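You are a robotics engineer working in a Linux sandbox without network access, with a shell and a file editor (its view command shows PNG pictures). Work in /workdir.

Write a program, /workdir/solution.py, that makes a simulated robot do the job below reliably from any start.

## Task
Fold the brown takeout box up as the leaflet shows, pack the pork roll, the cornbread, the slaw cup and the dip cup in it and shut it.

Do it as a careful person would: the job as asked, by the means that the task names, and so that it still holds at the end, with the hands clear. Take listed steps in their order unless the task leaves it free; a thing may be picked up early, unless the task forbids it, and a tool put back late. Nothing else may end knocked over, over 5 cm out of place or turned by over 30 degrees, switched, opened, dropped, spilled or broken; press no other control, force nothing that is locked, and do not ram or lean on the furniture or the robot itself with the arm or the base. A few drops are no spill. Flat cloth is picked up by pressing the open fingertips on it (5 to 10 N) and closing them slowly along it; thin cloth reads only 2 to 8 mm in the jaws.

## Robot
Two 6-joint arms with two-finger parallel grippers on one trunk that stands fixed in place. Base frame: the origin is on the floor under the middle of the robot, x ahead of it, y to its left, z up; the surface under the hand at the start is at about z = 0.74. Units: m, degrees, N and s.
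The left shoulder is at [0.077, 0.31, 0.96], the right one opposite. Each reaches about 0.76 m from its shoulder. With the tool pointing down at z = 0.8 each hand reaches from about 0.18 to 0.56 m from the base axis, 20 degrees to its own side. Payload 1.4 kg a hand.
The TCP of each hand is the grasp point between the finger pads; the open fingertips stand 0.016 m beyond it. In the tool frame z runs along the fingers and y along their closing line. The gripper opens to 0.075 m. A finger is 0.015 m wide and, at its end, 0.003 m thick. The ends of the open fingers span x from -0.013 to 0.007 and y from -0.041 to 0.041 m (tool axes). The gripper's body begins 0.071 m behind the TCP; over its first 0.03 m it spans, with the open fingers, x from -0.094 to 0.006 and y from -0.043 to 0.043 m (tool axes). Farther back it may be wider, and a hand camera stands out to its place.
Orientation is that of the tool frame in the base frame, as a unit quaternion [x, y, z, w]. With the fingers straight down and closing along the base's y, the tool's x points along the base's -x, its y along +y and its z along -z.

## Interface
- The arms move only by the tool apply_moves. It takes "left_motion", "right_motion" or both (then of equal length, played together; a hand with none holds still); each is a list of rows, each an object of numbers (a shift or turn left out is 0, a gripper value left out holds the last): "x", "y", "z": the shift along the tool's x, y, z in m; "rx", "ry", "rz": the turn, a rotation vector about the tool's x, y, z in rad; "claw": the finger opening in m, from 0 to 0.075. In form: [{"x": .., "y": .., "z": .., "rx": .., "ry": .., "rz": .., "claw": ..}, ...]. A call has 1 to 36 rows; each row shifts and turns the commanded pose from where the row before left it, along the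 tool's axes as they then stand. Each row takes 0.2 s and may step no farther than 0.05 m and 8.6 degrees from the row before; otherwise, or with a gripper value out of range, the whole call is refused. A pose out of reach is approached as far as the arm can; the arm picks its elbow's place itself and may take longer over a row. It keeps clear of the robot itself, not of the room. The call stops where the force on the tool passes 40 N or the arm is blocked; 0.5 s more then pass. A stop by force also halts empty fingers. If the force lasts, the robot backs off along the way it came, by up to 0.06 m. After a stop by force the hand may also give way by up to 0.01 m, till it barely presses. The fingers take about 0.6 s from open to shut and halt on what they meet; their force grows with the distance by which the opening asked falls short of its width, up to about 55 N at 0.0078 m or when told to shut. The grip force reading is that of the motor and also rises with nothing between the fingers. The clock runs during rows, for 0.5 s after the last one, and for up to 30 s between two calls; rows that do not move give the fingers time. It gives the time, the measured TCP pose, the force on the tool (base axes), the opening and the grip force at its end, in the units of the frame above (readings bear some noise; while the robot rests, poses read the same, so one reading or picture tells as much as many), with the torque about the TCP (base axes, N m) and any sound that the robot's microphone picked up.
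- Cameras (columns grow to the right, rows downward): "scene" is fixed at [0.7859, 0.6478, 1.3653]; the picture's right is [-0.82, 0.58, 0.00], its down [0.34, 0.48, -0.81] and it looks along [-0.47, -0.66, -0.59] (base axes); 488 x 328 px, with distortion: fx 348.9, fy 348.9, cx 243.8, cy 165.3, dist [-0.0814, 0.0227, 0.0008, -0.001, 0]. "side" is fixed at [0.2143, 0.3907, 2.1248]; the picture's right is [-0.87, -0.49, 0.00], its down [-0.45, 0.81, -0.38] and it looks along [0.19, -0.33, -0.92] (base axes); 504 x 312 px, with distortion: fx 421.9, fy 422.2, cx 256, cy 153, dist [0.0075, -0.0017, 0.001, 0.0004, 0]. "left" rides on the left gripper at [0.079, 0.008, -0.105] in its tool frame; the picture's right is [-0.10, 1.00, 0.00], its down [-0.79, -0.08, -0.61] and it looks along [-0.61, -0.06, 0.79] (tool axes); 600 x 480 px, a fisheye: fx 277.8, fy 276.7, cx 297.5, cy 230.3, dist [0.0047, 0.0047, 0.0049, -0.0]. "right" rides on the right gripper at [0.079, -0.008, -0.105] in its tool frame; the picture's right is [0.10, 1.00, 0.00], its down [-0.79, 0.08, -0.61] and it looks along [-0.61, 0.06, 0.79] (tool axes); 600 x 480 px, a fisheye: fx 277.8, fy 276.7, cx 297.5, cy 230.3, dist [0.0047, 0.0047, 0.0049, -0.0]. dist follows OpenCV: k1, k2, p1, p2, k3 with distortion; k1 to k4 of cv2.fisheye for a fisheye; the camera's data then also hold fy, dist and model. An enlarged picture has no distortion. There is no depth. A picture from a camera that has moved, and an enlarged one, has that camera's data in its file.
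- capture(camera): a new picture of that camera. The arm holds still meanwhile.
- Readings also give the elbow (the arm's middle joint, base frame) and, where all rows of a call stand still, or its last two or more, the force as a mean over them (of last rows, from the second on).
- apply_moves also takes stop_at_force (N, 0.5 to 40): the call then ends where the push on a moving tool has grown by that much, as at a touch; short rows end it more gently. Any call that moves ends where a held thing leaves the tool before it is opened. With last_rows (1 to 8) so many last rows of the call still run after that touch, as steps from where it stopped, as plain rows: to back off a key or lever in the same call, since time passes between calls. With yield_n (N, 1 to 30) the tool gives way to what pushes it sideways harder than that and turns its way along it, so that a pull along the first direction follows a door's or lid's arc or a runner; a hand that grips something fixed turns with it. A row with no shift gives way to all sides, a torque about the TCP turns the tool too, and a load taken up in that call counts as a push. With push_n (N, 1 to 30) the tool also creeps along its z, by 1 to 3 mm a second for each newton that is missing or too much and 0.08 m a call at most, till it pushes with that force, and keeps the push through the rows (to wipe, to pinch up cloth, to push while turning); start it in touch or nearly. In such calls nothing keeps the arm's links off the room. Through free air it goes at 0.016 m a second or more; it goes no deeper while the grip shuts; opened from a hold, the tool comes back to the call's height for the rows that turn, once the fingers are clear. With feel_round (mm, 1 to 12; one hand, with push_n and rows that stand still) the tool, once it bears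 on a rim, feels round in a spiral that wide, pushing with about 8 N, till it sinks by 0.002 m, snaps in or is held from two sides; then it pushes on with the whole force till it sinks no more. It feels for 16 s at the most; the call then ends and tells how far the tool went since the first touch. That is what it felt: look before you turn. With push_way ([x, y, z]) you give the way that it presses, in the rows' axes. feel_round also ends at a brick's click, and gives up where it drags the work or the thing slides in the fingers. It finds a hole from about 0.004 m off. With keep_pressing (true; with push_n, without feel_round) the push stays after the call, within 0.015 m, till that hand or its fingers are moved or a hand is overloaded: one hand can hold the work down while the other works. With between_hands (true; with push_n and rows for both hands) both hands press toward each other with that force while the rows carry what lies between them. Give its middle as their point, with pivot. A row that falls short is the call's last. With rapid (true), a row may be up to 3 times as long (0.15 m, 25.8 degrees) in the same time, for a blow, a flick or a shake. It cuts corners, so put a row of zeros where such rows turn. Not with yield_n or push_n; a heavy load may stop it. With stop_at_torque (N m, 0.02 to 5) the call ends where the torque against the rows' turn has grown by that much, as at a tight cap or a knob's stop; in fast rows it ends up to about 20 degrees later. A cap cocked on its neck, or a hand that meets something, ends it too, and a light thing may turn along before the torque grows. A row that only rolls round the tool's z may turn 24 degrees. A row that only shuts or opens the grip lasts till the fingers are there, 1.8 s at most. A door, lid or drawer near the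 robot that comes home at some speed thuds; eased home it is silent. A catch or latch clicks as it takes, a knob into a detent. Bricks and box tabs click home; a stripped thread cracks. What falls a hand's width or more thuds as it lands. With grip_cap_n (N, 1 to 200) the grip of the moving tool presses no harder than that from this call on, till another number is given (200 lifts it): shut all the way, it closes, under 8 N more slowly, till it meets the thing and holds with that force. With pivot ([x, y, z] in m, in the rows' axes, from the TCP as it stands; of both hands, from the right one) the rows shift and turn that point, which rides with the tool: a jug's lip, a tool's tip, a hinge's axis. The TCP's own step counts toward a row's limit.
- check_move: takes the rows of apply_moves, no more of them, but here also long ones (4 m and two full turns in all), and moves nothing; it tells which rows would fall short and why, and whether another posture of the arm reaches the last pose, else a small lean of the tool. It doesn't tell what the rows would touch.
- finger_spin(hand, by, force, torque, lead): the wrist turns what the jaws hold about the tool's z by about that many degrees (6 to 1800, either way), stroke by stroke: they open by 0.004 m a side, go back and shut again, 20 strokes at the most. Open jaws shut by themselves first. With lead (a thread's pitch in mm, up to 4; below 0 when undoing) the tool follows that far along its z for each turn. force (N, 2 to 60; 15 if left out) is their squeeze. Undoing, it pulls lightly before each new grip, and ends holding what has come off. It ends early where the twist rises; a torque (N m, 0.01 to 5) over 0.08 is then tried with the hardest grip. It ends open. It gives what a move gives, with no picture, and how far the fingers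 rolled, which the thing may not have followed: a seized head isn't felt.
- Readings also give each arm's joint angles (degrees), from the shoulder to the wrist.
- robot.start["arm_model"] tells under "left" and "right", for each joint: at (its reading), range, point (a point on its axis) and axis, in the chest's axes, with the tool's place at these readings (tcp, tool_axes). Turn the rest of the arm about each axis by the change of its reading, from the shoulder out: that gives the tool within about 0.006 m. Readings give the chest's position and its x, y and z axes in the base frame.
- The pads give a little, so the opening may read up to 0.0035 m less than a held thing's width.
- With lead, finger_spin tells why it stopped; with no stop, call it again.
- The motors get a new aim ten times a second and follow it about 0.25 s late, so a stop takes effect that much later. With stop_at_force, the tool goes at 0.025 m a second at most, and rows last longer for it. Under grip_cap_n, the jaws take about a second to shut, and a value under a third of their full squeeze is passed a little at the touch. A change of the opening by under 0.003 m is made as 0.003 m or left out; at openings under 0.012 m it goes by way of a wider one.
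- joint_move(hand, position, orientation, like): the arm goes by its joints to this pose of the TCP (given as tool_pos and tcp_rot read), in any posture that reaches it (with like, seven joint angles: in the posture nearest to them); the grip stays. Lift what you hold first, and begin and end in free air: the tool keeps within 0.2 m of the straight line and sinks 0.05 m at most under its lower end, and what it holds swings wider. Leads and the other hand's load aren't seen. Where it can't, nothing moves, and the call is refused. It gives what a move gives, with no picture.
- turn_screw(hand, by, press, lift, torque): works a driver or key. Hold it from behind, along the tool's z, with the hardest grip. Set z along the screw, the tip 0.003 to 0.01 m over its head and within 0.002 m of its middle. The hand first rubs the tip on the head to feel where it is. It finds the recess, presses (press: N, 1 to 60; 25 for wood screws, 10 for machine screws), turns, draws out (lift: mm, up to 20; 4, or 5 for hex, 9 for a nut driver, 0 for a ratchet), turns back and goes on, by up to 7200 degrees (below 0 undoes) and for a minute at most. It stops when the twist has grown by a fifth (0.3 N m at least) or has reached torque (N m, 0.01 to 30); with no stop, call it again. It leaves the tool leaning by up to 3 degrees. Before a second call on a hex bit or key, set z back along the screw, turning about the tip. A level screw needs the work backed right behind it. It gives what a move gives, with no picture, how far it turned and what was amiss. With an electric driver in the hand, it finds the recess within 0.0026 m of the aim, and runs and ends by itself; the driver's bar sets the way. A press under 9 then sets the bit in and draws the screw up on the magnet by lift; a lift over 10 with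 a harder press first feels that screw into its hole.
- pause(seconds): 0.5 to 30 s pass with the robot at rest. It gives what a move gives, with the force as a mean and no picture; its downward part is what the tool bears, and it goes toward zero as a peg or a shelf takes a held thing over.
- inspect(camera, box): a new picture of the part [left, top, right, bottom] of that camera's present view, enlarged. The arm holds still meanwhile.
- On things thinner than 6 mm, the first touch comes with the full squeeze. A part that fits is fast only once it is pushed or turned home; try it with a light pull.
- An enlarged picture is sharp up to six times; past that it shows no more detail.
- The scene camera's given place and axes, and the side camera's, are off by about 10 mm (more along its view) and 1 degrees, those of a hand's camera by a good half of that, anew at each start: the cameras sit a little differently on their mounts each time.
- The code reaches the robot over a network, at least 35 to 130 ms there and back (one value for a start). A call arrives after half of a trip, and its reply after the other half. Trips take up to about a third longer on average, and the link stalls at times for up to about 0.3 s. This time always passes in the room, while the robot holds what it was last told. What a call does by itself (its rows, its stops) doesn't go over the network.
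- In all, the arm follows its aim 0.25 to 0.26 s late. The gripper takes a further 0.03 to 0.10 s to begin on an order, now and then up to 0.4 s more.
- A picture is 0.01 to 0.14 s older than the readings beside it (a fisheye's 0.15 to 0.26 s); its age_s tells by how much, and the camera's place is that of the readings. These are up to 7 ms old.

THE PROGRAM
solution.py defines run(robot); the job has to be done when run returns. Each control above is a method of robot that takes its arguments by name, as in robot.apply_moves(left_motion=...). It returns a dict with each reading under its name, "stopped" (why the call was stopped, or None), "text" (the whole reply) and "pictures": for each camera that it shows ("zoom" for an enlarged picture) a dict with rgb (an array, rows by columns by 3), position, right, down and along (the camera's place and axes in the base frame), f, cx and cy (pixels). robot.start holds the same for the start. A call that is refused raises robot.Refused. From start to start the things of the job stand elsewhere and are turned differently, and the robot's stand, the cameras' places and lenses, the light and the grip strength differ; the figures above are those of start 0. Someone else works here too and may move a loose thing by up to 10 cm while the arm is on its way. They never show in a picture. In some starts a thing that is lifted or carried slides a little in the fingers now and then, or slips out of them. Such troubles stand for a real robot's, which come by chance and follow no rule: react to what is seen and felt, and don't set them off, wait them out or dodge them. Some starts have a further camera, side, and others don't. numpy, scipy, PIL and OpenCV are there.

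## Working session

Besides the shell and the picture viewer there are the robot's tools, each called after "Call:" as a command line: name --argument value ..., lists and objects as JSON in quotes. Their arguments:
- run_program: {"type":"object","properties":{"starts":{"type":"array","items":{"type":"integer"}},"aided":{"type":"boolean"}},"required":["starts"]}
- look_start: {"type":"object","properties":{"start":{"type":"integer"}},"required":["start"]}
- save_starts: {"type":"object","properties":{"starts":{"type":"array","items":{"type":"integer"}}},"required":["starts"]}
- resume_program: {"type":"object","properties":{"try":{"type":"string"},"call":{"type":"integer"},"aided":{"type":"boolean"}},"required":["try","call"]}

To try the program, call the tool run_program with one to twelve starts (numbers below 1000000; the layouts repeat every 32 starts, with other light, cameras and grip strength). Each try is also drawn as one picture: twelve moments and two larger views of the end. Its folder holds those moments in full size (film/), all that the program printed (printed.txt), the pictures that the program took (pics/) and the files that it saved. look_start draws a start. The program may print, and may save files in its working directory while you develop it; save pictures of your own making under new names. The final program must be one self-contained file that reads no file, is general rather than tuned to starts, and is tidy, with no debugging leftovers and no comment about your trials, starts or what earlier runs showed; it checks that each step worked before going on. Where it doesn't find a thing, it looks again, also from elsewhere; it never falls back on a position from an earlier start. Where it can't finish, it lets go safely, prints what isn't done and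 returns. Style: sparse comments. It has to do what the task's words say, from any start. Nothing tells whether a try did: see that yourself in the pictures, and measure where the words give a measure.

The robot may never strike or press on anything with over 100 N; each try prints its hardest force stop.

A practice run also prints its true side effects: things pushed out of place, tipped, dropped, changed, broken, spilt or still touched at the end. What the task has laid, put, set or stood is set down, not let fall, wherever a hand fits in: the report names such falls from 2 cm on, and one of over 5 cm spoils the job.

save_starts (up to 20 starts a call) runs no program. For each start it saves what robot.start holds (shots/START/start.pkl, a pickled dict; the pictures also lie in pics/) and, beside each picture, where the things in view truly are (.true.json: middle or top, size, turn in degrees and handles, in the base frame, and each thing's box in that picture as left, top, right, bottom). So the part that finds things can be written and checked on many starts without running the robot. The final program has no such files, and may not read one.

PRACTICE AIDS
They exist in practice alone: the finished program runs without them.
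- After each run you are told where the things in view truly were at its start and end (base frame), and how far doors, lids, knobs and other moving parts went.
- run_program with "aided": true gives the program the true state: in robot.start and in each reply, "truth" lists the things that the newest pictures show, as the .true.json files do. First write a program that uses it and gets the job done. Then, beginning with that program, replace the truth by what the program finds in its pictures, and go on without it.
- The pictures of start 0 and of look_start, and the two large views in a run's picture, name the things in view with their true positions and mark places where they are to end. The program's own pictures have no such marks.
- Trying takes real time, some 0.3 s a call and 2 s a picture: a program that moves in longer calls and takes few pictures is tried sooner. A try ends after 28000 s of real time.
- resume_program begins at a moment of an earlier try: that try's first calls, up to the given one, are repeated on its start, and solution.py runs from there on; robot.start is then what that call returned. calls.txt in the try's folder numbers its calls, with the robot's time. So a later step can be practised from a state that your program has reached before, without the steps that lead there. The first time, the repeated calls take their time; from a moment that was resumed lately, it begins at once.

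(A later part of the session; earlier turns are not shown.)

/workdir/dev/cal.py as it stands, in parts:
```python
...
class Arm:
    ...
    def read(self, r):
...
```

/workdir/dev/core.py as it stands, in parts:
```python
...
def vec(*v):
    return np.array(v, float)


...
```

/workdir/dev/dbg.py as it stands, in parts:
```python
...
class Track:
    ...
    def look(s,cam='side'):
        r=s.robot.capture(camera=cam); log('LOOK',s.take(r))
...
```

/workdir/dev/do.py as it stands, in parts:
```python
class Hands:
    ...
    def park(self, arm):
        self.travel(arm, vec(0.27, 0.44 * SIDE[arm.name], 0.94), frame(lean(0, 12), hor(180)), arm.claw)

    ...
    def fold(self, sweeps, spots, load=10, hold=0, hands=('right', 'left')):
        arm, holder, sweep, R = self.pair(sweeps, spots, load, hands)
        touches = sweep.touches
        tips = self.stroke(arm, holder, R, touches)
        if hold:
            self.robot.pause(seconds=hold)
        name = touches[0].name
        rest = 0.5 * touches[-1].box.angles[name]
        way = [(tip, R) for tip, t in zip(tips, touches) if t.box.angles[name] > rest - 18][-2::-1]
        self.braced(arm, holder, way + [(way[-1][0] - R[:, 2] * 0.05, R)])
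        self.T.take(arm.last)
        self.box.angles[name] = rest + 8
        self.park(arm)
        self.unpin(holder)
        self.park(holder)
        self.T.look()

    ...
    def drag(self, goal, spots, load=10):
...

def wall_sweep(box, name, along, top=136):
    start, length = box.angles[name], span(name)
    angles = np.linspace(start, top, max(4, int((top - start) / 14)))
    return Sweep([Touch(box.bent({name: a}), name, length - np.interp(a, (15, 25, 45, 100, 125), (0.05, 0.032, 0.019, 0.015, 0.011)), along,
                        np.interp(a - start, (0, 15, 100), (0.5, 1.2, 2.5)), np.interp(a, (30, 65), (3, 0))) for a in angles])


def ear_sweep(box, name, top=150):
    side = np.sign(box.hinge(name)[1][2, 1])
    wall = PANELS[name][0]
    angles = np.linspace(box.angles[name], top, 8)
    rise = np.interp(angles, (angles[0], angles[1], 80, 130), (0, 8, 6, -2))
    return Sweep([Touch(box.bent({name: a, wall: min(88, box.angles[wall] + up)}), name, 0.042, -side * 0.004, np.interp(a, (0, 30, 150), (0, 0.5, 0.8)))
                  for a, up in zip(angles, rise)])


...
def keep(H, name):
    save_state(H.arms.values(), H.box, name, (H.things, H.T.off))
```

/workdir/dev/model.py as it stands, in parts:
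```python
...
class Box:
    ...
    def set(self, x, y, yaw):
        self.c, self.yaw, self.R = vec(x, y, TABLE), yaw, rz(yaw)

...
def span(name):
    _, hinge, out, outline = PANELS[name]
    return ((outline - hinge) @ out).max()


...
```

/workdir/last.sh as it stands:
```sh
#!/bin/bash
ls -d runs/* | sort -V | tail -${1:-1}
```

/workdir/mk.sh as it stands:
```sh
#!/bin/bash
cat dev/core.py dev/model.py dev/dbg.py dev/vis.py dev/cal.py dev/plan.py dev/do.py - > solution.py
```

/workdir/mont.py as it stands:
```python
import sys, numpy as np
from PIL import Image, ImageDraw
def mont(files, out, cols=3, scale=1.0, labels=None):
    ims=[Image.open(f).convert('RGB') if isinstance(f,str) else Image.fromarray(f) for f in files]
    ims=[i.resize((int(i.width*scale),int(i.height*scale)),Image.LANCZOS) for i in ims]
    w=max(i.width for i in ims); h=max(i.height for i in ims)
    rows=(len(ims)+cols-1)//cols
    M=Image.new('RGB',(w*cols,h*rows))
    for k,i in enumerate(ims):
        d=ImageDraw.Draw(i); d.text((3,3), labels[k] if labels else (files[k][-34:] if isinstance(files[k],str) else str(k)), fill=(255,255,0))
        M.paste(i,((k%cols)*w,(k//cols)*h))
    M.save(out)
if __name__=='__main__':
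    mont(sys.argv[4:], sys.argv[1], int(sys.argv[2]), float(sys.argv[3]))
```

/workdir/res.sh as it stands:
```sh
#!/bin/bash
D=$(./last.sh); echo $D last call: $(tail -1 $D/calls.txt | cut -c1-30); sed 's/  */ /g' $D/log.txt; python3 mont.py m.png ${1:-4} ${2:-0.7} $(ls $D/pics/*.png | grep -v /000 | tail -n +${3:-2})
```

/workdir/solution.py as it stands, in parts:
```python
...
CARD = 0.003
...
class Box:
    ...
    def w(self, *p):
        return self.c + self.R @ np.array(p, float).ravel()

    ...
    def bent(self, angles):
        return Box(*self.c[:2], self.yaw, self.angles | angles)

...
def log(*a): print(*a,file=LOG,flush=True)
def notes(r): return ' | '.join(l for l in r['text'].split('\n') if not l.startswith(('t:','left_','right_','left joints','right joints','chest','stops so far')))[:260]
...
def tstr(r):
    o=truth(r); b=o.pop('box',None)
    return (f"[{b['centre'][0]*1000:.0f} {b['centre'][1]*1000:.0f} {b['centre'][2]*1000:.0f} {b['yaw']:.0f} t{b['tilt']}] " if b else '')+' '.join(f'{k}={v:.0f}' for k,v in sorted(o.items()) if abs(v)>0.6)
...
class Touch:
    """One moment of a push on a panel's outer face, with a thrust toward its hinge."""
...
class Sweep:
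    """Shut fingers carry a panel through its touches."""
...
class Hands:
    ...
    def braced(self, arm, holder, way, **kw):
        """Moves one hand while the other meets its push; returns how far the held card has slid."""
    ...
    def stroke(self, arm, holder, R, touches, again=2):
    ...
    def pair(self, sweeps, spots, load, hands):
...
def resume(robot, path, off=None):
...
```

```bash
cd /workdir && ./res.sh 4 0.6 1
```

```text
runs/057_start17 last call: 309 572.0 s capture
DRAG right 1.00 [ 0. 50. 3.] [ 0. 0. -1.] [0.5 0.9 0. ]
 left [-10. -50. 0.] 3.4 push [ 0.1 -0.2 -9.9] [411 -212 741 176 t0] lbe=83 lfe=84 ls=81 rbe=85 rfe=85 rs=81
 left [-2.7 3.2 0. ] -0.5 push [-0.8 -5.2 -9.3] [402 -257 741 178 t0] lbe=83 lfe=84 ls=80 rbe=85 rfe=85 rs=81
 left [-2.4 -0.9 0. ] -0.9 push [-1.5 1.6 -9.3] [402 -257 741 178 t0] lbe=83 lfe=84 ls=80 rbe=85 rfe=85 rs=81
 box [ 405.5 -261.4] -179.1 off [ 5.9 -0.3 0.6] [402 -257 741 178 t0] lbe=83 lfe=84 ls=80 rbe=85 rfe=85 rs=81
LOOK [402 -257 741 178 t0] lbe=83 ls=80 rbe=85 rfe=85 rs=81
NIP inner 0 right 0.60 [ 0. -24. 1. 28.] level -2.0
 press A (-11.1 1.4 3.3) B (65.9 1.4 0.5) phi -1.8 w 75.0 F [ 1. -0. 11.] [402 -257 178] -0
 close 5 A (-11.1 -0.1 3.3) B (47.7 -0.2 1.1) phi -1.9 w 56.8 F [ 3. -2. 9.] [403 -254 177] 0
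 top 6 A (-11.6 0.6 1.8) B (36.9 0.5 27.6) phi 28.3 w 52.9 F [ 1. -1. 16.] [403 -254 177] 20
lifted [402 -257 742 178 t0] iw=4 lbe=83 lfe=84 ls=80 rbe=85 rfe=85 rs=81
LOOK [402 -257 742 178 t0] iw=4 lbe=83 lfe=84 ls=80 rbe=85 rfe=85 rs=81
NIP inner 4 right 0.60 [ 0. -24. 1. 28.] level -2.0
 press A (-11.5 1.3 3.5) B (65.3 1.5 0.6) phi -1.8 w 74.8 F [-1. 3. 11.] [402 -257 178] 4
 close 5 A (-11.4 -0.6 3.3) B (47.2 -0.9 1.0) phi -1.9 w 56.6 F [ 2. -1. 8.] [403 -254 177] 4
 top 8 A (-12.3 0.3 1.8) B (36.7 0.2 27.3) phi 27.8 w 53.2 F [ 1. 0. 14.] [403 -254 177] 24
lifted [402 -256 742 178 t0] iw=6 lbe=83 lfe=84 ls=80 rbe=85 rfe=85 rs=80
LOOK [402 -256 742 178 t0] iw=6 lbe=83 lfe=84 ls=80 rbe=85 rfe=85 rs=80
plan 0.95 left inner [46. 98. 96.] z [-0.5 0.1 -0.8] x [ 0.8 0.1 -0.5] pin [-0. 20.] [-0. -0.5 -0.9] t 1
 inner -0 0 6 err [-2.9 2.1 0.5] push [0.8 2. 1.8] pin [ 0.3 -1.3] [402 -256 741 178 t0] iw=7 lbe=83 lfe=84 ls=80 rbe=85 rfe=85 rs=80
 inner 6 15 6 err [-3. -1.8 -6.2] push [2.9 1.6 4.9] pin [ 0.3 -1.3] [402 -256 741 178 t0] fw=2 iw=9 lbe=83 lfe=84 ls=80 rbe=85 rfe=85 rs=80 top=1
 inner 14 24 10 err [-2.7 -8.5 -3.9] push [3. 2.6 4. ] pin [ 0.3 -0.7] [402 -256 741 178 t0] fw=9 iw=15 lbe=83 lfe=84 ls=80 rbe=85 rfe=85 rs=80 top=6
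 inner 26 33 16 err [-1.2 -8.7 5.8] push [-0.2 5.1 -2.7] pin [0.1 0.1] [402 -257 741 178 t0] fw=21 iw=26 lbe=83 lfe=84 ls=80 rbe=85 rfe=85 rs=80 top=18
 inner 42 40 22 err [-1. 7.1 2.1] push [ 0.3 3.4 -2.1] pin [0.2 0. ] [402 -257 741 178 t0] fw=30 iw=34 lbe=83 lfe=84 ls=80 rbe=85 rfe=85 rs=80 top=49
 inner 58 46 26 err [-0.2 7.3 1.5] push [ 0.2 2.5 -2.5] pin [0.2 0.7] [402 -257 741 178 t0] fw=52 iw=31 lbe=83 lfe=84 ls=80 rbe=85 rfe=85 rs=80 top=54
 inner 74 50 30 err [0.1 3.6 2.7] push [ 0. 1.8 -3.8] pin [0.2 0.8] [402 -257 741 178 t0] fw=67 iw=31 lbe=83 lfe=84 ls=80 rbe=85 rfe=85 rs=80 top=57
 inner 84 56 38 err [0.8 4.1 4.6] push [-0.5 0.9 -5. ] pin [-0.1 1.8] [402 -257 741 178 t0] fw=81 iw=31 lbe=83 lfe=99 ls=81 rbe=85 rfe=98 rs=81 top=60
 inner 88 64 48 err [-0.4 10.4 8.9] push [-1.6 0.3 -7.1] pin [-0.2 1.9] [402 -257 741 178 t0] fw=91 iw=31 lbe=83 lfe=115 ls=84 rbe=85 rfe=114 rs=84 top=60
 inner 89 72 60 err [-1.8 7.1 19.5] push [ -3.8 2.3 -11.5] pin [-0.2 2. ] [402 -257 741 178 t0] fw=92 iw=42 lbe=83 lfe=115 ls=86 rbe=85 rfe=114 rs=85 top=53
 inner 90 80 72 err [-1.2 6.6 26.9] push [ -7.2 4.8 -17.6] pin [-0.4 2.1] [403 -257 741 178 t0] fw=92 iw=54 lbe=83 lfe=114 ls=86 rbe=85 rfe=113 rs=86 top=45
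 inner 90 86 82 err [-1.2 8.7 31.4] push [ -6.7 5.8 -15.8] pin [-0.5 1.7] [403 -257 741 177 t0] fw=91 iw=64 lbe=83 lfe=113 ls=86 rbe=85 rfe=112 rs=86 top=38
clamp 0.0336 [403 -257 741 177 t0] fw=91 iw=72 lbe=83 lfe=111 ls=86 rbe=85 rfe=110 rs=86 top=33
```

View /workdir/m.png

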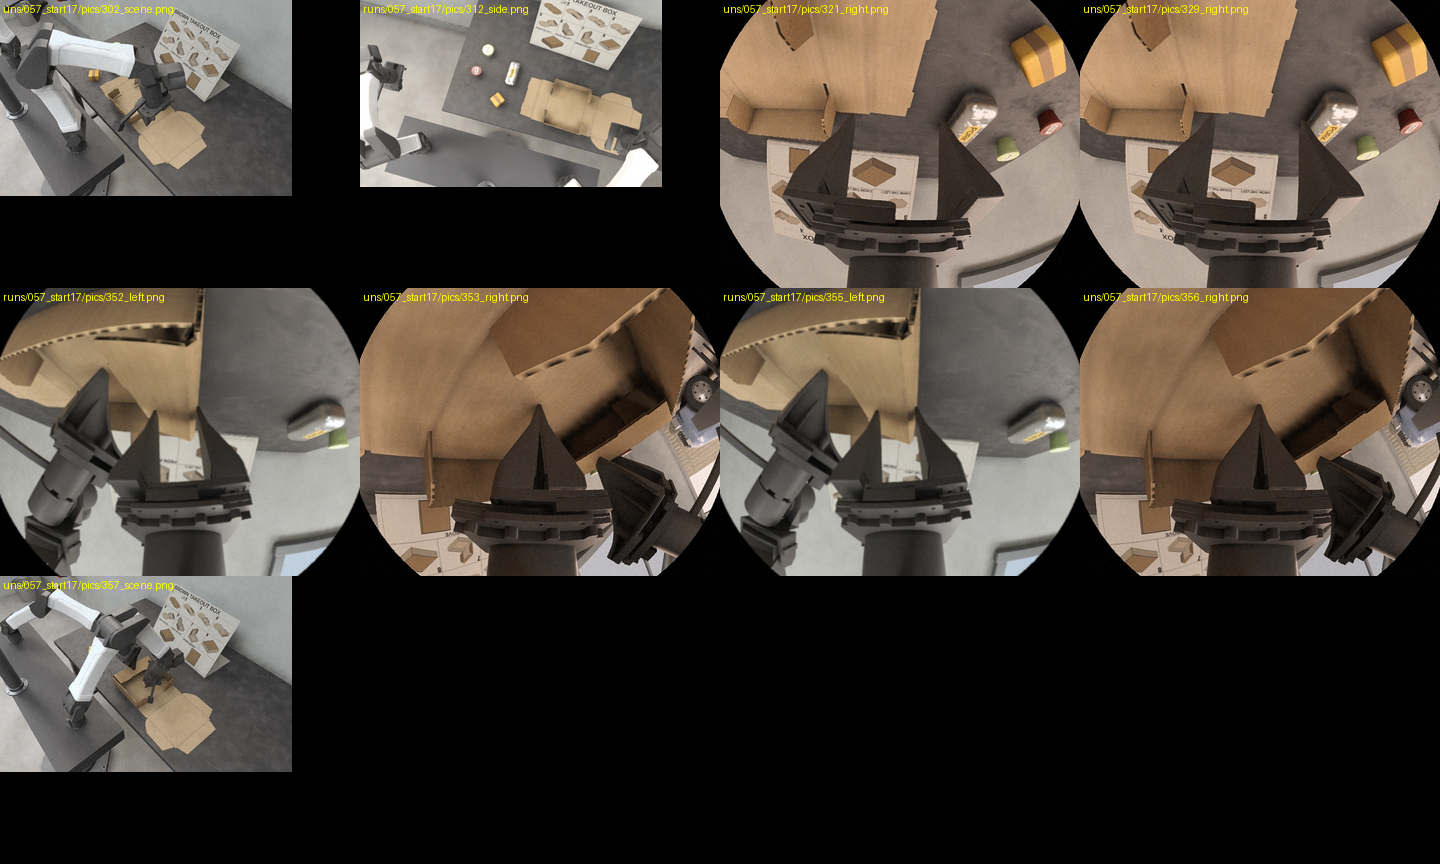

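```bash
cd /workdir; ls runs/054_start17/*.pkl runs/055_start17/*.pkl; sed 's/  */ /g' runs/055_start17/log.txt | cut -c1-150 | head -48; grep -n "capture\|pause" runs/055_start17/calls.txt | cut -c1-80 | tail -22
```

```text
runs/054_start17/s2.pkl
runs/055_start17/s2.pkl
runs/055_start17/s3.pkl
plan 0.76 left near [46. 82. 90.] z [-0.1 0.5 -0.9] x [ 0.1 -0.9 -0.5] pin [-40. 0.] [ 0. -0.6 -0.8] t 6
 near 16 err [-6. 4.3 0.6] push [-2.1 -1. 1.3] pin [ 1.9 -0.4] [409 -213 741 176 t0] lbe=-1 lfe=-1 ls=80 rs=12
 near 33 err [-2.5 3.6 -4.9] push [-2.7 -2.8 4.1] pin [ 1.7 -0.4] [409 -213 741 176 t0] lbe=-1 lfe=-1 ls=80 rs=18
 near 50 err [ 4.9 3.1 -6.6] push [-2.6 -4.1 6. ] pin [ 0.5 -0.2] [409 -213 741 176 t0] lbe=-1 lfe=-1 ls=80 rs=30
 near 67 err [3.7 2.3 2.9] push [-3.9 -1.5 1.2] pin [-0.1 -0.7] [409 -213 741 175 t0] lbe=-1 lfe=-1 ls=80 rs=54
 near 84 err [-9.3 3. 9.8] push [-4.2 -0.6 -1.4] pin [ 0.1 -0.7] [409 -213 741 175 t0] lbe=-1 lfe=-1 ls=80 rs=88
 near 102 err [-13.7 3.1 5.6] push [-3.8 -0.6 -2.1] pin [ 0.2 -0.7] [409 -213 741 175 t0] lbe=-1 lfe=-1 ls=80 rs=110
 near 119 err [-8.4 2.6 2.4] push [-3.7 -0.7 -2.8] pin [ 0.2 -0.7] [409 -213 741 175 t0] lbe=-1 lfe=-1 ls=80 rs=121
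 near 136 err [-5.5 1.2 0.9] push [-3.3 -0.9 -3.4] pin [-0.2 -0.4] [409 -213 741 175 t0] lbe=-1 lfe=-1 ls=80 rs=135
LOOK [410 -213 741 175 t0] lbe=-1 ls=80 rbe=-1 rfe=-1 rs=80
plan 0.84 right near back ear [63. 95. 94.] z [-0.1 -0.2 -1. ] x [ 0.3 -1. 0.1] pin [ 50. -120.] [-0.2 -0. -1. ] t 1
 near back ear 20 err [ 4.2 -1.2 -1.4] push [-0.9 -0.6 -0.8] pin [ 0.2 -0. ] [410 -213 742 175 t0] lfe=-1 rbe=13 rfe=-1 rs=91
 near back ear 42 err [ 3.9 0.2 -0.4] push [-1.1 -1. -1. ] pin [ 0.4 -0. ] [411 -212 742 176 t0] lfe=-1 rbe=30 rfe=-1 rs=94
 near back ear 64 err [ 0.9 -0.3 -0.3] push [-1. -1. -1.] pin [ 0.1 -0. ] [411 -212 742 176 t0] lfe=-1 rbe=59 rfe=-1 rs=92
 near back ear 85 err [-0.6 0.7 0.7] push [-0.7 -1.3 -1.7] pin [ 0. -0.1] [411 -212 742 176 t0] lfe=-1 rbe=83 rfe=-1 rs=88
 near back ear 107 err [-4.6 0.5 1.7] push [-0.2 -0.8 -0.7] pin [0.2 0.3] [411 -212 742 176 t0] lfe=-1 rbe=103 rfe=-1 rs=79
 near back ear 128 err [-0.5 1.1 0.6] push [ 0.1 -0.5 -0.8] pin [-0.4 -0.4] [411 -212 742 176 t0] lfe=-1 rbe=125 rfe=-1 rs=75
 near back ear 150 err [ 0.6 0.3 -0.3] push [ 0.2 -0.5 -1. ] pin [-0.3 -0.5] [411 -212 742 176 t0] lfe=-1 rbe=149 rfe=-1 rs=75
LOOK [411 -212 742 176 t0] lbe=-1 ls=80 rbe=85 rfe=-1 rs=74
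plan 0.80 right far back ear [134. 94. 93.] z [-0.1 -0.6 -0.8] x [-0.4 -0.7 0.6] pin [ 50. -120.] [ 0. 0. -1.] t 1
 far back ear 20 err [ 0.6 -1.5 -2.2] push [1.2 1.8 1.4] pin [ 0.4 -0.2] [411 -212 742 176 t0] lbe=25 ls=85 rfe=-1 rs=74
 far back ear 42 err [-1. -0.7 -1.9] push [2.3 2. 2.2] pin [0.3 0.1] [411 -212 742 176 t0] lbe=41 ls=86 rfe=-1 rs=74
 far back ear 64 err [ 1. 0.7 -1. ] push [1.5 0.4 1.6] pin [0.2 0.2] [411 -212 742 176 t0] lbe=62 ls=86 rfe=-1 rs=74
 far back ear 85 err [ 1.4 -0.3 -0.2] push [ 0.4 -0. 1.3] pin [0.5 0.5] [411 -212 742 176 t0] lbe=85 ls=82 rbe=85 rfe=-1 rs=74
 far back ear 107 err [ 2.4 -1.6 1.1] push [-0.3 0. 1.1] pin [0.6 0.5] [411 -212 742 176 t0] lbe=107 ls=78 rbe=85 rfe=-1 rs=74
 far back ear 128 err [-1.4 1. 1. ] push [-1.2 -0.9 0.1] pin [1.5 0.9] [411 -212 742 176 t0] lbe=126 lfe=-1 ls=75 rbe=85 rfe=-1 rs=74
 far back ear 150 err [-0.3 1.7 1.3] push [-1. -1.4 -0.7] pin [1.5 0.1] [411 -212 742 176 t0] lbe=145 lfe=-1 ls=72 rbe=85 rfe=-1 rs=74
LOOK [411 -212 742 176 t0] lbe=84 ls=72 rbe=85 rfe=-1 rs=74
plan 0.89 left near front ear [50. 94. 97.] z [-0.2 0.5 -0.9] x [0.7 0.7 0.2] pin [50. -0.] [-0.1 -0.3 -0.9] t 3
 near front ear 20 err [1.5 3.4 2.2] push [-0.8 0.3 -1.3] pin [ 0.2 -0.5] [411 -212 741 176 t0] lbe=84 lfe=-1 ls=72 rbe=85 rfe=16 rs=90
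 near front ear 42 err [ 3.1 -1.4 -1.6] push [-1. 0.7 -1. ] pin [ 0. -0.6] [411 -212 741 176 t0] lbe=84 lfe=-1 ls=72 rbe=85 rfe=33 rs=92
 near front ear 64 err [ 3.6 -4. -3.2] push [-1.2 1.8 -1.5] pin [ 0. -0.9] [411 -212 741 176 t0] lbe=84 lfe=-1 ls=72 rbe=85 rfe=50 rs=92
 near front ear 85 err [ 1.1 -2.6 -2.4] push [-1.1 2.7 -2. ] pin [-0. -0.9] [411 -212 741 176 t0] lbe=84 lfe=-1 ls=72 rbe=85 rfe=81 rs=90
 near front ear 107 err [-6.1 1.8 4.6] push [-0.4 2.8 -2.7] pin [-0.2 -0.8] [411 -212 741 176 t0] lbe=84 lfe=-1 ls=72 rbe=85 rfe=107 rs=78
 near front ear 128 err [-1.8 1.1 0.7] push [-0.4 3.2 -2.7] pin [-0.3 -0.7] [411 -212 741 176 t0] lbe=84 lfe=-1 ls=72 rbe=85 rfe=128 rs=74
 near front ear 150 err [-0.1 0.7 -0.3] push [-0.1 2.7 -2.5] pin [-0.4 -0.7] [411 -212 741 176 t0] lbe=84 lfe=-1 ls=72 rbe=85 rfe=150 rs=72
LOOK [411 -212 742 176 t0] lbe=84 ls=72 rbe=85 rfe=86 rs=72
plan 0.75 left far front ear [51. 86. 95.] z [-0.4 0.5 -0.8] x [ 0. -0.8 -0.6] pin [ 0. 60.] [-0.2 -0. -1. ] t 4
 far front ear 20 err [-0.7 0.1 -5.6] push [ 2.9 -1.6 3.6] pin [-0.1 -0.8] [411 -212 741 176 t0] lbe=84 lfe=12 ls=89 rbe=85 rfe=86 rs=72
 far front ear 42 err [-0.9 -1.4 -4. ] push [ 3.4 -1.6 4.5] pin [-0.1 -0.8] [411 -212 741 176 t0] lbe=84 lfe=24 ls=92 rbe=85 rfe=86 rs=72
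 far front ear 64 err [-0.3 -2.5 -2.9] push [ 3.3 -1.3 4.8] pin [-0.1 -0.6] [411 -212 741 176 t0] lbe=84 lfe=45 ls=91 rbe=85 rfe=86 rs=72
 far front ear 85 err [0.9 1.6 1.1] push [ 1.4 -0.1 1.8] pin [ 0.1 -1. ] [411 -212 741 176 t0] lbe=84 lfe=77 ls=86 rbe=85 rfe=86 rs=72
 far front ear 107 err [-0.3 1.4 6.1] push [ 0.1 0.7 -0.4] pin [ 0.3 -0.9] [411 -212 741 176 t0] lbe=84 lfe=104 ls=78 rbe=85 rfe=86 rs=72
 far front ear 128 err [ 0.5 -0.1 1.8] push [-0.2 0.6 -0.5] pin [ 0.3 -0.9] [411 -212 741 176 t0] lbe=84 lfe=125 ls=74 rbe=85 rfe=86 rs=72
 far front ear 150 err [-0.6 -0.1 1.5] push [-0.5 0.7 -0.8] pin [ 0.3 -0.7] [411 -212 741 176 t0] lbe=84 lfe=148 ls=71 rbe=85 rfe=86 rs=72
LOOK [411 -212 741 176 t0] lbe=83 ls=71 rbe=85 rfe=86 rs=72
36:36 56.3 s capture
38:38 59.0 s capture
41:41 75.7 s capture
49:49 89.6 s capture
66:66 132.9 s pause
71:71 144.0 s capture
80:80 158.9 s capture
90:90 172.3 s capture
109:109 215.8 s pause
114:114 229.1 s capture
115:115 229.2 s capture
133:133 273.6 s pause
138:138 285.2 s capture
153:153 309.6 s pause
158:158 320.6 s capture
175:175 347.7 s pause
180:180 360.1 s capture
195:195 385.5 s pause
200:200 395.7 s capture
215:215 421.8 s pause
220:220 432.1 s capture
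221:221 432.2 s capture
```

```bash
cd /workdir && tail -18 runs/055_start17/solution.py; ./mk.sh <<'E'
def run(robot):
    H,L,R,B=resume(robot,'/workdir/runs/055_start17/s2.pkl')
    try:
        n='near'
        sw=[Sweep([Touch(B.bent({n:a}),n,0.041,along,f) for a,f in ((B.angles[n],0),(100,1.5),(118,2),(135,3),(141,6),(146,9),(150,12),(154,16))]) for along in (-0.03,0,0.03)]
        spots=[B.w(x,y,CARD) for x in (-0.04,0.04) for y in (-0.13,-0.06,0,0.13,0.2)]
        arm,holder,sweep,Rr=H.pair(sw,spots,8,('right','left'))
        tips=H.stroke(arm,holder,Rr,sweep.touches,again=1)
        robot.capture(camera=arm.name)
        r=robot.pause(seconds=8); log(tstr(r),notes(r))
        way=[(tip,Rr) for tip in tips[3::-1]]
        H.braced(arm,holder,way+[(way[-1][0]-Rr[:,2]*0.05,Rr)])
        log(tstr(arm.last))
        r=robot.pause(seconds=3); log(tstr(r),notes(r))
    except (Failed,AssertionError) as e:
        log('FAIL',e)
    robot.capture(camera='scene')
E
```

```text
    H.T = Track(robot, B, off)
    return H, L, R, B


def keep(H, name):
    save_state(H.arms.values(), H.box, name, (H.things, H.T.off))
def run(robot):
    H,L,R,B=resume(robot,'/workdir/runs/054_start17/s2.pkl')
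    try:
        H.fold([wall_sweep(B,'near',a) for a in (-0.04,0,0.04)],[B.w(x,y,CARD) for x in (-0.04,0.04) for y in (-0.13,-0.06,0)],load=12,hold=15)
        keep(H,'s2')
        for n in ('near back ear','far back ear','near front ear','far front ear'):
            ys=(-0.17,-0.12,-0.06) if 'back' in n else (0.06,0.12,0.2)
            H.fold([ear_sweep(B,n)],[B.w(x,y,CARD) for x in (-0.05,0,0.05) for y in ys+(0,)],load=8,hold=3,hands=('right','left') if 'back' in n else ('left','right'))
            keep(H,'s3')
    except (Failed,AssertionError) as e:
        log('FAIL',e)
    robot.capture(camera='scene')
```

Call:
resume_program --try "055_start17" --call 115 --aided true

```text
start 17: the program ran to its end; ended at 276 s after 22 calls; force stops 0; side effects: takeout is still touched; picture: runs/058_start17/film.png
truly, at the start (base frame, m): brown takeout box middle [0.412, -0.213, 0.741], turned 175.0 degrees; pork roll middle [0.495, 0.037, 0.759], turned -2.0 degrees; brown takeout box inside top [0.412, -0.215, 0.743], turned 175.0 degrees; cornbread middle [0.349, 0.072, 0.757], turned 54.0 degrees; slaw cup middle [0.577, 0.185, 0.76], turned -172.0 degrees; dip cup middle [0.459, 0.211, 0.756], turned 15.0 degrees; brown takeout box right side middle [0.285, -0.203, 0.741], turned to 0.0 degrees (shut 90.0, open 0.0); brown takeout box right front ear middle [0.294, -0.086, 0.741], turned to -0.0 degrees (shut 90.0, open 0.0); brown takeout box front wall middle [0.422, -0.095, 0.741], turned to -0.0 degrees (shut 90.0, open 0.0); brown takeout box wall top middle [0.424, -0.066, 0.741], turned to -0.0 degrees (shut 90.0, open 0.0); brown takeout box right back ear middle [0.275, -0.32, 0.741], turned to 0.0 degrees (shut 90.0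, open 0.0); brown takeout box inner wall middle [0.426, -0.036, 0.741], turned to -0.0 degrees (shut 90.0, open 0.0); brown takeout box back wall middle [0.403, -0.331, 0.741], turned to -0.0 degrees (shut 90.0, open 0.0); brown takeout box left side middle [0.54, -0.223, 0.741], turned to 0.0 degrees (shut 90.0, open 0.0); brown takeout box left front ear middle [0.549, -0.106, 0.741], turned to -0.0 degrees (shut 90.0, open 0.0); brown takeout box right lid wing middle [0.276, -0.438, 0.741], turned to 0.0 degrees (shut 90.0, open 0.0)
truly, at the end (base frame, m): brown takeout box middle [0.408, -0.214, 0.741], turned 176.0 degrees; pork roll middle [0.495, 0.037, 0.759], turned -2.0 degrees; brown takeout box inside top [0.408, -0.215, 0.743], turned 176.0 degrees; cornbread middle [0.349, 0.072, 0.757], turned 54.0 degrees; slaw cup middle [0.577, 0.185, 0.76], turned -172.0 degrees; dip cup middle [0.459, 0.211, 0.756], turned 15.0 degrees; brown takeout box left side middle [0.514, -0.222, 0.768], turned to 80.2 degrees (shut 90.0, open 0.0); brown takeout box right side middle [0.282, -0.204, 0.749], turned to 15.5 degrees (shut 90.0, open 0.0); brown takeout box back wall middle [0.399, -0.331, 0.741], turned to 0.0 degrees (shut 90.0, open 0.0); brown takeout box right front ear middle [0.291, -0.087, 0.749], turned to -0.1 degrees (shut 90.0, open 0.0); brown takeout box left back ear middle [0.506, -0.339, 0.767], turned to -1.3 degrees (shut 90.0, open 0.0); brown takeout box front wall middle [0.418, -0.096, 0.742], turned to 0.1 degrees (shut 90.0, open 0.0); brown takeout box left front ear middle [0.524, -0.105, 0.768], turned to -1.3 degrees (shut 90.0, open 0.0); brown takeout box wall top middle [0.42, -0.066, 0.742], turned to -0.0 degrees (shut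 90.0, open 0.0); brown takeout box right back ear middle [0.273, -0.321, 0.749], turned to 0.1 degrees (shut 90.0, open 0.0); brown takeout box inner wall middle [0.422, -0.037, 0.742], turned to -0.0 degrees (shut 90.0, open 0.0)
truly, parts that move: brown takeout box right side turns from 90 (shut) to 0 (open) degrees: 0 at the start, 0 to 15.5 on the way, 15.5 at the end; brown takeout box right front ear turns from 90 (shut) to 0 (open) degrees: -0 at the start, -0.1 to -0 on the way, -0.1 at the end; brown takeout box front wall turns from 90 (shut) to 0 (open) degrees: -0 at the start, -0 to 0.1 on the way, 0.1 at the end; brown takeout box wall top turns from 90 (shut) to 0 (open) degrees: -0 at the start, -0 to -0 on the way, -0 at the end; brown takeout box right back ear turns from 90 (shut) to 0 (open) degrees: 0 at the start, 0 to 0.1 on the way, 0.1 at the end; brown takeout box inner wall turns from 90 (shut) to 0 (open) degrees: -0 at the start, -0 to -0 on the way, -0 at the end; brown takeout box back wall turns from 90 (shut) to 0 (open) degrees: -0 at the start, -0 to -0 on the way, 0 at the end; brown takeout box left side turns from 90 (shut) to 0 (open) degrees: 0 at the start, 0 to 80.3 on the way, 80.2 at the end
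```

```bash
cd /workdir && ./res.sh 3 0.6 1
```

```text
runs/058_start17 last call: 137 275.6 s capture
plan 0.85 left near [51. 95. 88.] z [-0.1 0.5 -0.9] x [-0.5 -0.8 -0.4] pin [-40. -0.] [ 0.2 -0.6 -0.8] t 8
 near 100 err [-12.5 3.8 2.7] push [-0.2 -0. -0.6] pin [ 0.6 -1. ] [409 -214 741 176 t0] lbe=-1 lfe=-1 ls=80 rs=16
 near 118 err [-2.3 -5.3 -3.9] push [-0.7 0.5 -1.6] pin [ 0.7 -0.9] [409 -214 741 176 t0] lbe=-1 lfe=-1 ls=80 rs=16
 near 135 err [-2. -6.8 -5.7] push [-0.2 0.1 -0.9] pin [ 0.9 -0.2] [409 -214 741 176 t0] lbe=-1 lfe=-1 ls=80 rs=16
 near 141 err [ -4.5 -11.7 -14.7] push [-0.4 -0.2 -0.7] pin [ 2.7 -0.5] [409 -214 741 176 t0] lbe=-1 lfe=-1 ls=80 rs=16
 near 146 err [ -3.9 -17.2 -18.6] push [ 0.1 -0.1 -0.7] pin [ 3.7 -1.9] [409 -214 741 176 t0] lbe=-1 lfe=-1 ls=80 rs=16
 near 150 err [ -0.6 -19.5 -22.1] push [-0.2 -0. -1.6] pin [ 4.1 -1.8] [409 -214 741 176 t0] lbe=-1 lfe=-1 ls=80 rs=16
 near 154 err [ 0.1 -20.6 -21. ] push [-1.6 0.2 -6.4] pin [ 4.4 -1.7] [409 -214 741 176 t0] lbe=-1 lfe=-1 ls=80 rs=16
 near 154 err [ 0.3 -20.9 -20.7] push [-1.2 0.1 -5.9] pin [ 4.1 -1.6] [409 -214 741 176 t0] lbe=-1 lfe=-1 ls=80 rs=16
[408 -214 741 176 t0] lbe=-1 lfe=-1 ls=80 rs=16 
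[408 -214 741 176 t0] lbe=-1 lfe=-1 ls=80 rs=16
[408 -214 741 176 t0] lbe=-1 lfe=-1 ls=80 rs=16 
```

Call:
resume_program --try "055_start17" --call 138 --aided true

```text
start 17: the program ran to its end; ended at 326 s after 19 calls; force stops 0; side effects: takeout is still touched; picture: runs/059_start17/film.png
truly, at the start (base frame, m): brown takeout box middle [0.412, -0.213, 0.741], turned 175.0 degrees; pork roll middle [0.495, 0.037, 0.759], turned -2.0 degrees; brown takeout box inside top [0.412, -0.215, 0.743], turned 175.0 degrees; cornbread middle [0.349, 0.072, 0.757], turned 54.0 degrees; slaw cup middle [0.577, 0.185, 0.76], turned -172.0 degrees; dip cup middle [0.459, 0.211, 0.756], turned 15.0 degrees; brown takeout box right side middle [0.285, -0.203, 0.741], turned to 0.0 degrees (shut 90.0, open 0.0); brown takeout box right front ear middle [0.294, -0.086, 0.741], turned to -0.0 degrees (shut 90.0, open 0.0); brown takeout box front wall middle [0.422, -0.095, 0.741], turned to -0.0 degrees (shut 90.0, open 0.0); brown takeout box wall top middle [0.424, -0.066, 0.741], turned to -0.0 degrees (shut 90.0, open 0.0); brown takeout box right back ear middle [0.275, -0.32, 0.741], turned to 0.0 degrees (shut 90.0, open 0.0); brown takeout box inner wall middle [0.426, -0.036, 0.741], turned to -0.0 degrees (shut 90.0, open 0.0); brown takeout box back wall middle [0.403, -0.331, 0.741], turned to -0.0 degrees (shut 90.0, open 0.0); brown takeout box left side middle [0.54, -0.223, 0.741], turned to 0.0 degrees (shut 90.0, open 0.0); brown takeout box left front ear middle [0.549, -0.106, 0.741], turned to -0.0 degrees (shut 90.0, open 0.0); brown takeout box right lid wing middle [0.276, -0.438, 0.741], turned to 0.0 degrees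 (shut 90.0, open 0.0)
truly, at the end (base frame, m): brown takeout box middle [0.41, -0.213, 0.741], turned 175.0 degrees; pork roll middle [0.495, 0.037, 0.759], turned -2.0 degrees; brown takeout box inside top [0.409, -0.215, 0.743], turned 175.0 degrees; cornbread middle [0.349, 0.072, 0.757], turned 54.0 degrees; slaw cup middle [0.577, 0.185, 0.76], turned -172.0 degrees; dip cup middle [0.459, 0.211, 0.756], turned 15.0 degrees; brown takeout box left side middle [0.515, -0.222, 0.768], turned to 80.2 degrees (shut 90.0, open 0.0); brown takeout box right side middle [0.309, -0.205, 0.768], turned to 92.2 degrees (shut 90.0, open 0.0); brown takeout box right front ear middle [0.302, -0.091, 0.769], turned to -34.3 degrees (shut 90.0, open 0.0); brown takeout box back wall middle [0.4, -0.331, 0.742], turned to 0.1 degrees (shut 90.0, open 0.0); brown takeout box left back ear middle [0.506, -0.339, 0.767], turned to -1.3 degrees (shut 90.0, open 0.0); brown takeout box front wall middle [0.419, -0.095, 0.742], turned to 0.1 degrees (shut 90.0, open 0.0); brown takeout box left front ear middle [0.526, -0.104, 0.768], turned to -1.3 degrees (shut 90.0, open 0.0); brown takeout box right back ear middle [0.284, -0.315, 0.769], turned to -34.3 degrees (shut 90.0, open 0.0); brown takeout box wall top middle [0.422, -0.065, 0.742], turned to -0.0 degrees (shut 90.0, open 0.0); brown takeout box inner wall middle [0.424, -0.036, 0.742], turned to -0.0 degrees (shut 90.0, open 0.0)
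truly, parts that move: brown takeout box right side turns from 90 (shut) to 0 (open) degrees: 0 at the start, 0 to 158.4 on the way, 92.2 at the end; brown takeout box right front ear turns from 90 (shut) to 0 (open) degrees: -0 at the start, -69.6 to -0 on the way, -34.3 at the end; brown takeout box front wall turns from 90 (shut) to 0 (open) degrees: -0 at the start, -0 to 0.1 on the way, 0.1 at the end; brown takeout box wall top turns from 90 (shut) to 0 (open) degrees: -0 at the start, -0 to -0 on the way, -0 at the end; brown takeout box right back ear turns from 90 (shut) to 0 (open) degrees: 0 at the start, -69.6 to 0.1 on the way, -34.3 at the end; brown takeout box inner wall turns from 90 (shut) to 0 (open) degrees: -0 at the start, -0 to -0 on the way, -0 at the end; brown takeout box back wall turns from 90 (shut) to 0 (open) degrees: -0 at the start, -0 to 0.1 on the way, 0.1 at the end; brown takeout box left side turns from 90 (shut) to 0 (open) degrees: 0 at the start, 0 to 80.3 on the way, 80.2 at the end
```

```bash
cd /workdir && ./res.sh 3 0.6 1
```

```text
runs/059_start17 last call: 157 326.3 s capture
plan 0.85 left near [51. 95. 88.] z [-0.1 0.5 -0.9] x [-0.5 -0.8 -0.4] pin [-40. -0.] [ 0.2 -0.6 -0.8] t 6
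 near 100 err [-2.5 2.8 2.9] push [-1.7 0.1 -1.6] pin [ 0.8 -0. ] [410 -213 741 175 t0] lbe=-1 lfe=-1 ls=80 rbe=-1 rfe=-1 rs=98
 near 118 err [0.6 0.2 0.8] push [-2.4 0.7 -2.7] pin [1.2 0.2] [410 -213 741 175 t0] lbe=-1 lfe=-1 ls=80 rbe=-1 rfe=-1 rs=112
 near 135 err [ 3.6 -2.8 -3.7] push [-2.9 0.5 -3.3] pin [1.3 0.1] [410 -213 741 175 t0] lbe=-1 lfe=-1 ls=80 rbe=-1 rfe=-1 rs=130
 near 141 err [ 2.1 -4. -3.5] push [-4.8 0.9 -5.9] pin [2.6 0.2] [410 -213 741 175 t0] lbe=-1 lfe=-1 ls=80 rbe=-2 rfe=-2 rs=136
 near 146 err [ 4.2 -5.5 -3.7] push [-6.4 1.2 -8.9] pin [3. 0.2] [410 -213 741 175 t0] lbe=-1 lfe=-1 ls=80 rbe=-7 rfe=-7 rs=138
 near 150 err [ 4.6 -5.7 -3.8] push [ -7.6 1.6 -12.1] pin [3.2 0.1] [410 -213 741 175 t0] lbe=-1 lfe=-1 ls=80 rbe=-14 rfe=-14 rs=142
 near 154 err [ 5.4 -6.1 -3.8] push [ -9. 1.9 -16.5] pin [3.5 0.3] [410 -213 741 175 t0] lbe=-1 lfe=-1 ls=80 rbe=-23 rfe=-23 rs=145
[410 -213 741 175 t0] lbe=-1 lfe=-1 ls=80 rbe=-70 rfe=-70 rs=158 
[410 -213 741 175 t0] lbe=-1 lfe=-1 ls=80 rbe=-34 rfe=-34 rs=92
[410 -213 741 175 t0] lbe=-1 lfe=-1 ls=80 rbe=-34 rfe=-34 rs=92 
```

```bash
cd /workdir
python3 - <<'E'
s=open('/workdir/dev/do.py').read()
a=s.index('def wall_sweep'); b=s.index('def ear_sweep')
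s=s[:a]+'''def wall_sweep(box, name, along, press=15):
    start, length = box.angles[name], span(name)
    angles = np.linspace(start, 136, max(4, int((136 - start) / 14)))
    touches = [Touch(box.bent({name: a}), name, length - np.interp(a, (15, 25, 45, 100, 125), (0.05, 0.032, 0.019, 0.015, 0.011)), along,
                     np.interp(a - start, (0, 15, 100), (0.5, 1.2, 2.5)), np.interp(a, (30, 65), (3, 0))) for a in angles]
    return Sweep(touches + [Touch(box.bent({name: a}), name, length - 0.01, along, f, 0.4 * f) for a, f in ((145, press / 2), (154, press * 0.93))])


def back_sweep(box, name, along):
    return Sweep([Touch(box.bent({name: a}), name, 0.04, along, f) for a, f in ((box.angles[name], 0), (86, 1), (91, 1.5), (96, 2))])


'''+s[b:]
s=s.replace("        rest = 0.5 * touches[-1].box.angles[name]\n","        log('held', tstr(self.robot.pause(seconds=0.5)))\n        rest = 0.5 * touches[-1].box.angles[name]\n")
open('/workdir/dev/do.py','w').write(s)
E
./mk.sh <<'E'
def run(robot):
    H,L,R,B=resume(robot,'/workdir/runs/055_start17/s2.pkl')
    try:
        goal=Box(B.c[0]-0.01,B.c[1]-0.0,B.yaw,B.angles); goal.c=goal.w(0,0.05,0); goal.set(*goal.c[:2],180)
        arm=H.drag(goal,[vec(x,y,CARD) for x in (0,) for y in (0,0.05,0.12,0.2)])
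        H.park(arm); H.T.look()
        for n in ('near','far'):
            H.fold([wall_sweep(B,n,a) for a in (-0.03,0,0.03)],[B.w(x,y,CARD) for x in (-0.04,0.04) for y in (-0.17,-0.13,-0.06,0,0.13,0.2)],load=10,hold=6)
        keep(H,'s2')
        for n in ('near back ear','far back ear','near front ear','far front ear'):
            ys=(-0.17,-0.12,-0.06) if 'back' in n else (0.06,0.12,0.2)
            H.fold([ear_sweep(B,n)],[B.w(x,y,CARD) for x in (-0.05,0,0.05) for y in ys+(0,)],load=8,hold=3,hands=('right','left') if 'back' in n else ('left','right'))
            keep(H,'s3')
    except (Failed,AssertionError) as e:
        log('FAIL',e)
    robot.capture(camera='scene')
E
```

```text
(no output)
```

Call:
resume_program --try "055_start17" --call 138 --aided true

```text
start 17: the program ran to its end; ended at 534 s after 140 calls; force stops 0; side effects: none; picture: runs/060_start17/film.png
truly, at the start (base frame, m): brown takeout box middle [0.412, -0.213, 0.741], turned 175.0 degrees; pork roll middle [0.495, 0.037, 0.759], turned -2.0 degrees; brown takeout box inside top [0.412, -0.215, 0.743], turned 175.0 degrees; cornbread middle [0.349, 0.072, 0.757], turned 54.0 degrees; slaw cup middle [0.577, 0.185, 0.76], turned -172.0 degrees; dip cup middle [0.459, 0.211, 0.756], turned 15.0 degrees; brown takeout box right side middle [0.285, -0.203, 0.741], turned to 0.0 degrees (shut 90.0, open 0.0); brown takeout box right front ear middle [0.294, -0.086, 0.741], turned to -0.0 degrees (shut 90.0, open 0.0); brown takeout box front wall middle [0.422, -0.095, 0.741], turned to -0.0 degrees (shut 90.0, open 0.0); brown takeout box wall top middle [0.424, -0.066, 0.741], turned to -0.0 degrees (shut 90.0, open 0.0); brown takeout box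 right back ear middle [0.275, -0.32, 0.741], turned to 0.0 degrees (shut 90.0, open 0.0); brown takeout box inner wall middle [0.426, -0.036, 0.741], turned to -0.0 degrees (shut 90.0, open 0.0); brown takeout box back wall middle [0.403, -0.331, 0.741], turned to -0.0 degrees (shut 90.0, open 0.0); brown takeout box left side middle [0.54, -0.223, 0.741], turned to 0.0 degrees (shut 90.0, open 0.0); brown takeout box left front ear middle [0.549, -0.106, 0.741], turned to -0.0 degrees (shut 90.0, open 0.0); brown takeout box right lid wing middle [0.276, -0.438, 0.741], turned to 0.0 degrees (shut 90.0, open 0.0)
truly, at the end (base frame, m): brown takeout box middle [0.377, -0.245, 0.741], turned 170.0 degrees; pork roll middle [0.495, 0.037, 0.759], turned -2.0 degrees; brown takeout box inside top [0.377, -0.247, 0.743], turned 170.0 degrees; cornbread middle [0.349, 0.072, 0.757], turned 54.0 degrees; slaw cup middle [0.577, 0.185, 0.76], turned -172.0 degrees; dip cup middle [0.459, 0.211, 0.756], turned 15.0 degrees; brown takeout box right lid wing middle [0.219, -0.455, 0.742], turned to 0.0 degrees (shut 90.0, open 0.0); brown takeout box right back ear middle [0.288, -0.32, 0.77], turned to 86.7 degrees (shut 90.0, open 0.0); brown takeout box lid middle [0.336, -0.473, 0.742], turned to -0.0 degrees (shut 90.0, open 0.0); brown takeout box back wall middle [0.356, -0.362, 0.742], turned to 0.0 degrees (shut 90.0, open 0.0); brown takeout box lid flap middle [0.317, -0.579, 0.742], turned to 0.1 degrees (shut 90.0, open 0.0); brown takeout box left back ear middle [0.457, -0.379, 0.768], turned to 5.0 degrees (shut 90.0, open 0.0); brown takeout box right side middle [0.276, -0.227, 0.768], turned to 86.2 degrees (shut 90.0, open 0.0); brown takeout box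 left lid wing middle [0.451, -0.497, 0.742], turned to 0.0 degrees (shut 90.0, open 0.0); brown takeout box left side middle [0.481, -0.264, 0.768], turned to 82.3 degrees (shut 90.0, open 0.0); brown takeout box right front ear middle [0.321, -0.143, 0.77], turned to 86.5 degrees (shut 90.0, open 0.0)
truly, parts that move: brown takeout box right side turns from 90 (shut) to 0 (open) degrees: 0 at the start, 0 to 160.8 on the way, 86.2 at the end; brown takeout box right front ear turns from 90 (shut) to 0 (open) degrees: -0 at the start, -72.7 to 149.7 on the way, 86.5 at the end; brown takeout box front wall turns from 90 (shut) to 0 (open) degrees: -0 at the start, -3.4 to 1.1 on the way, 0.1 at the end; brown takeout box wall top turns from 90 (shut) to 0 (open) degrees: -0 at the start, -0.2 to 1.6 on the way, 1.3 at the end; brown takeout box right back ear turns from 90 (shut) to 0 (open) degrees: 0 at the start, -73 to 150.2 on the way, 86.7 at the end; brown takeout box inner wall turns from 90 (shut) to 0 (open) degrees: -0 at the start, -0.1 to 1.1 on the way, 1.1 at the end; brown takeout box back wall turns from 90 (shut) to 0 (open) degrees: -0 at the start, -4 to 0.8 on the way, 0 at the end; brown takeout box left side turns from 90 (shut) to 0 (open) degrees: 0 at the start, 0 to 139.5 on the way, 82.3 at the end
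```

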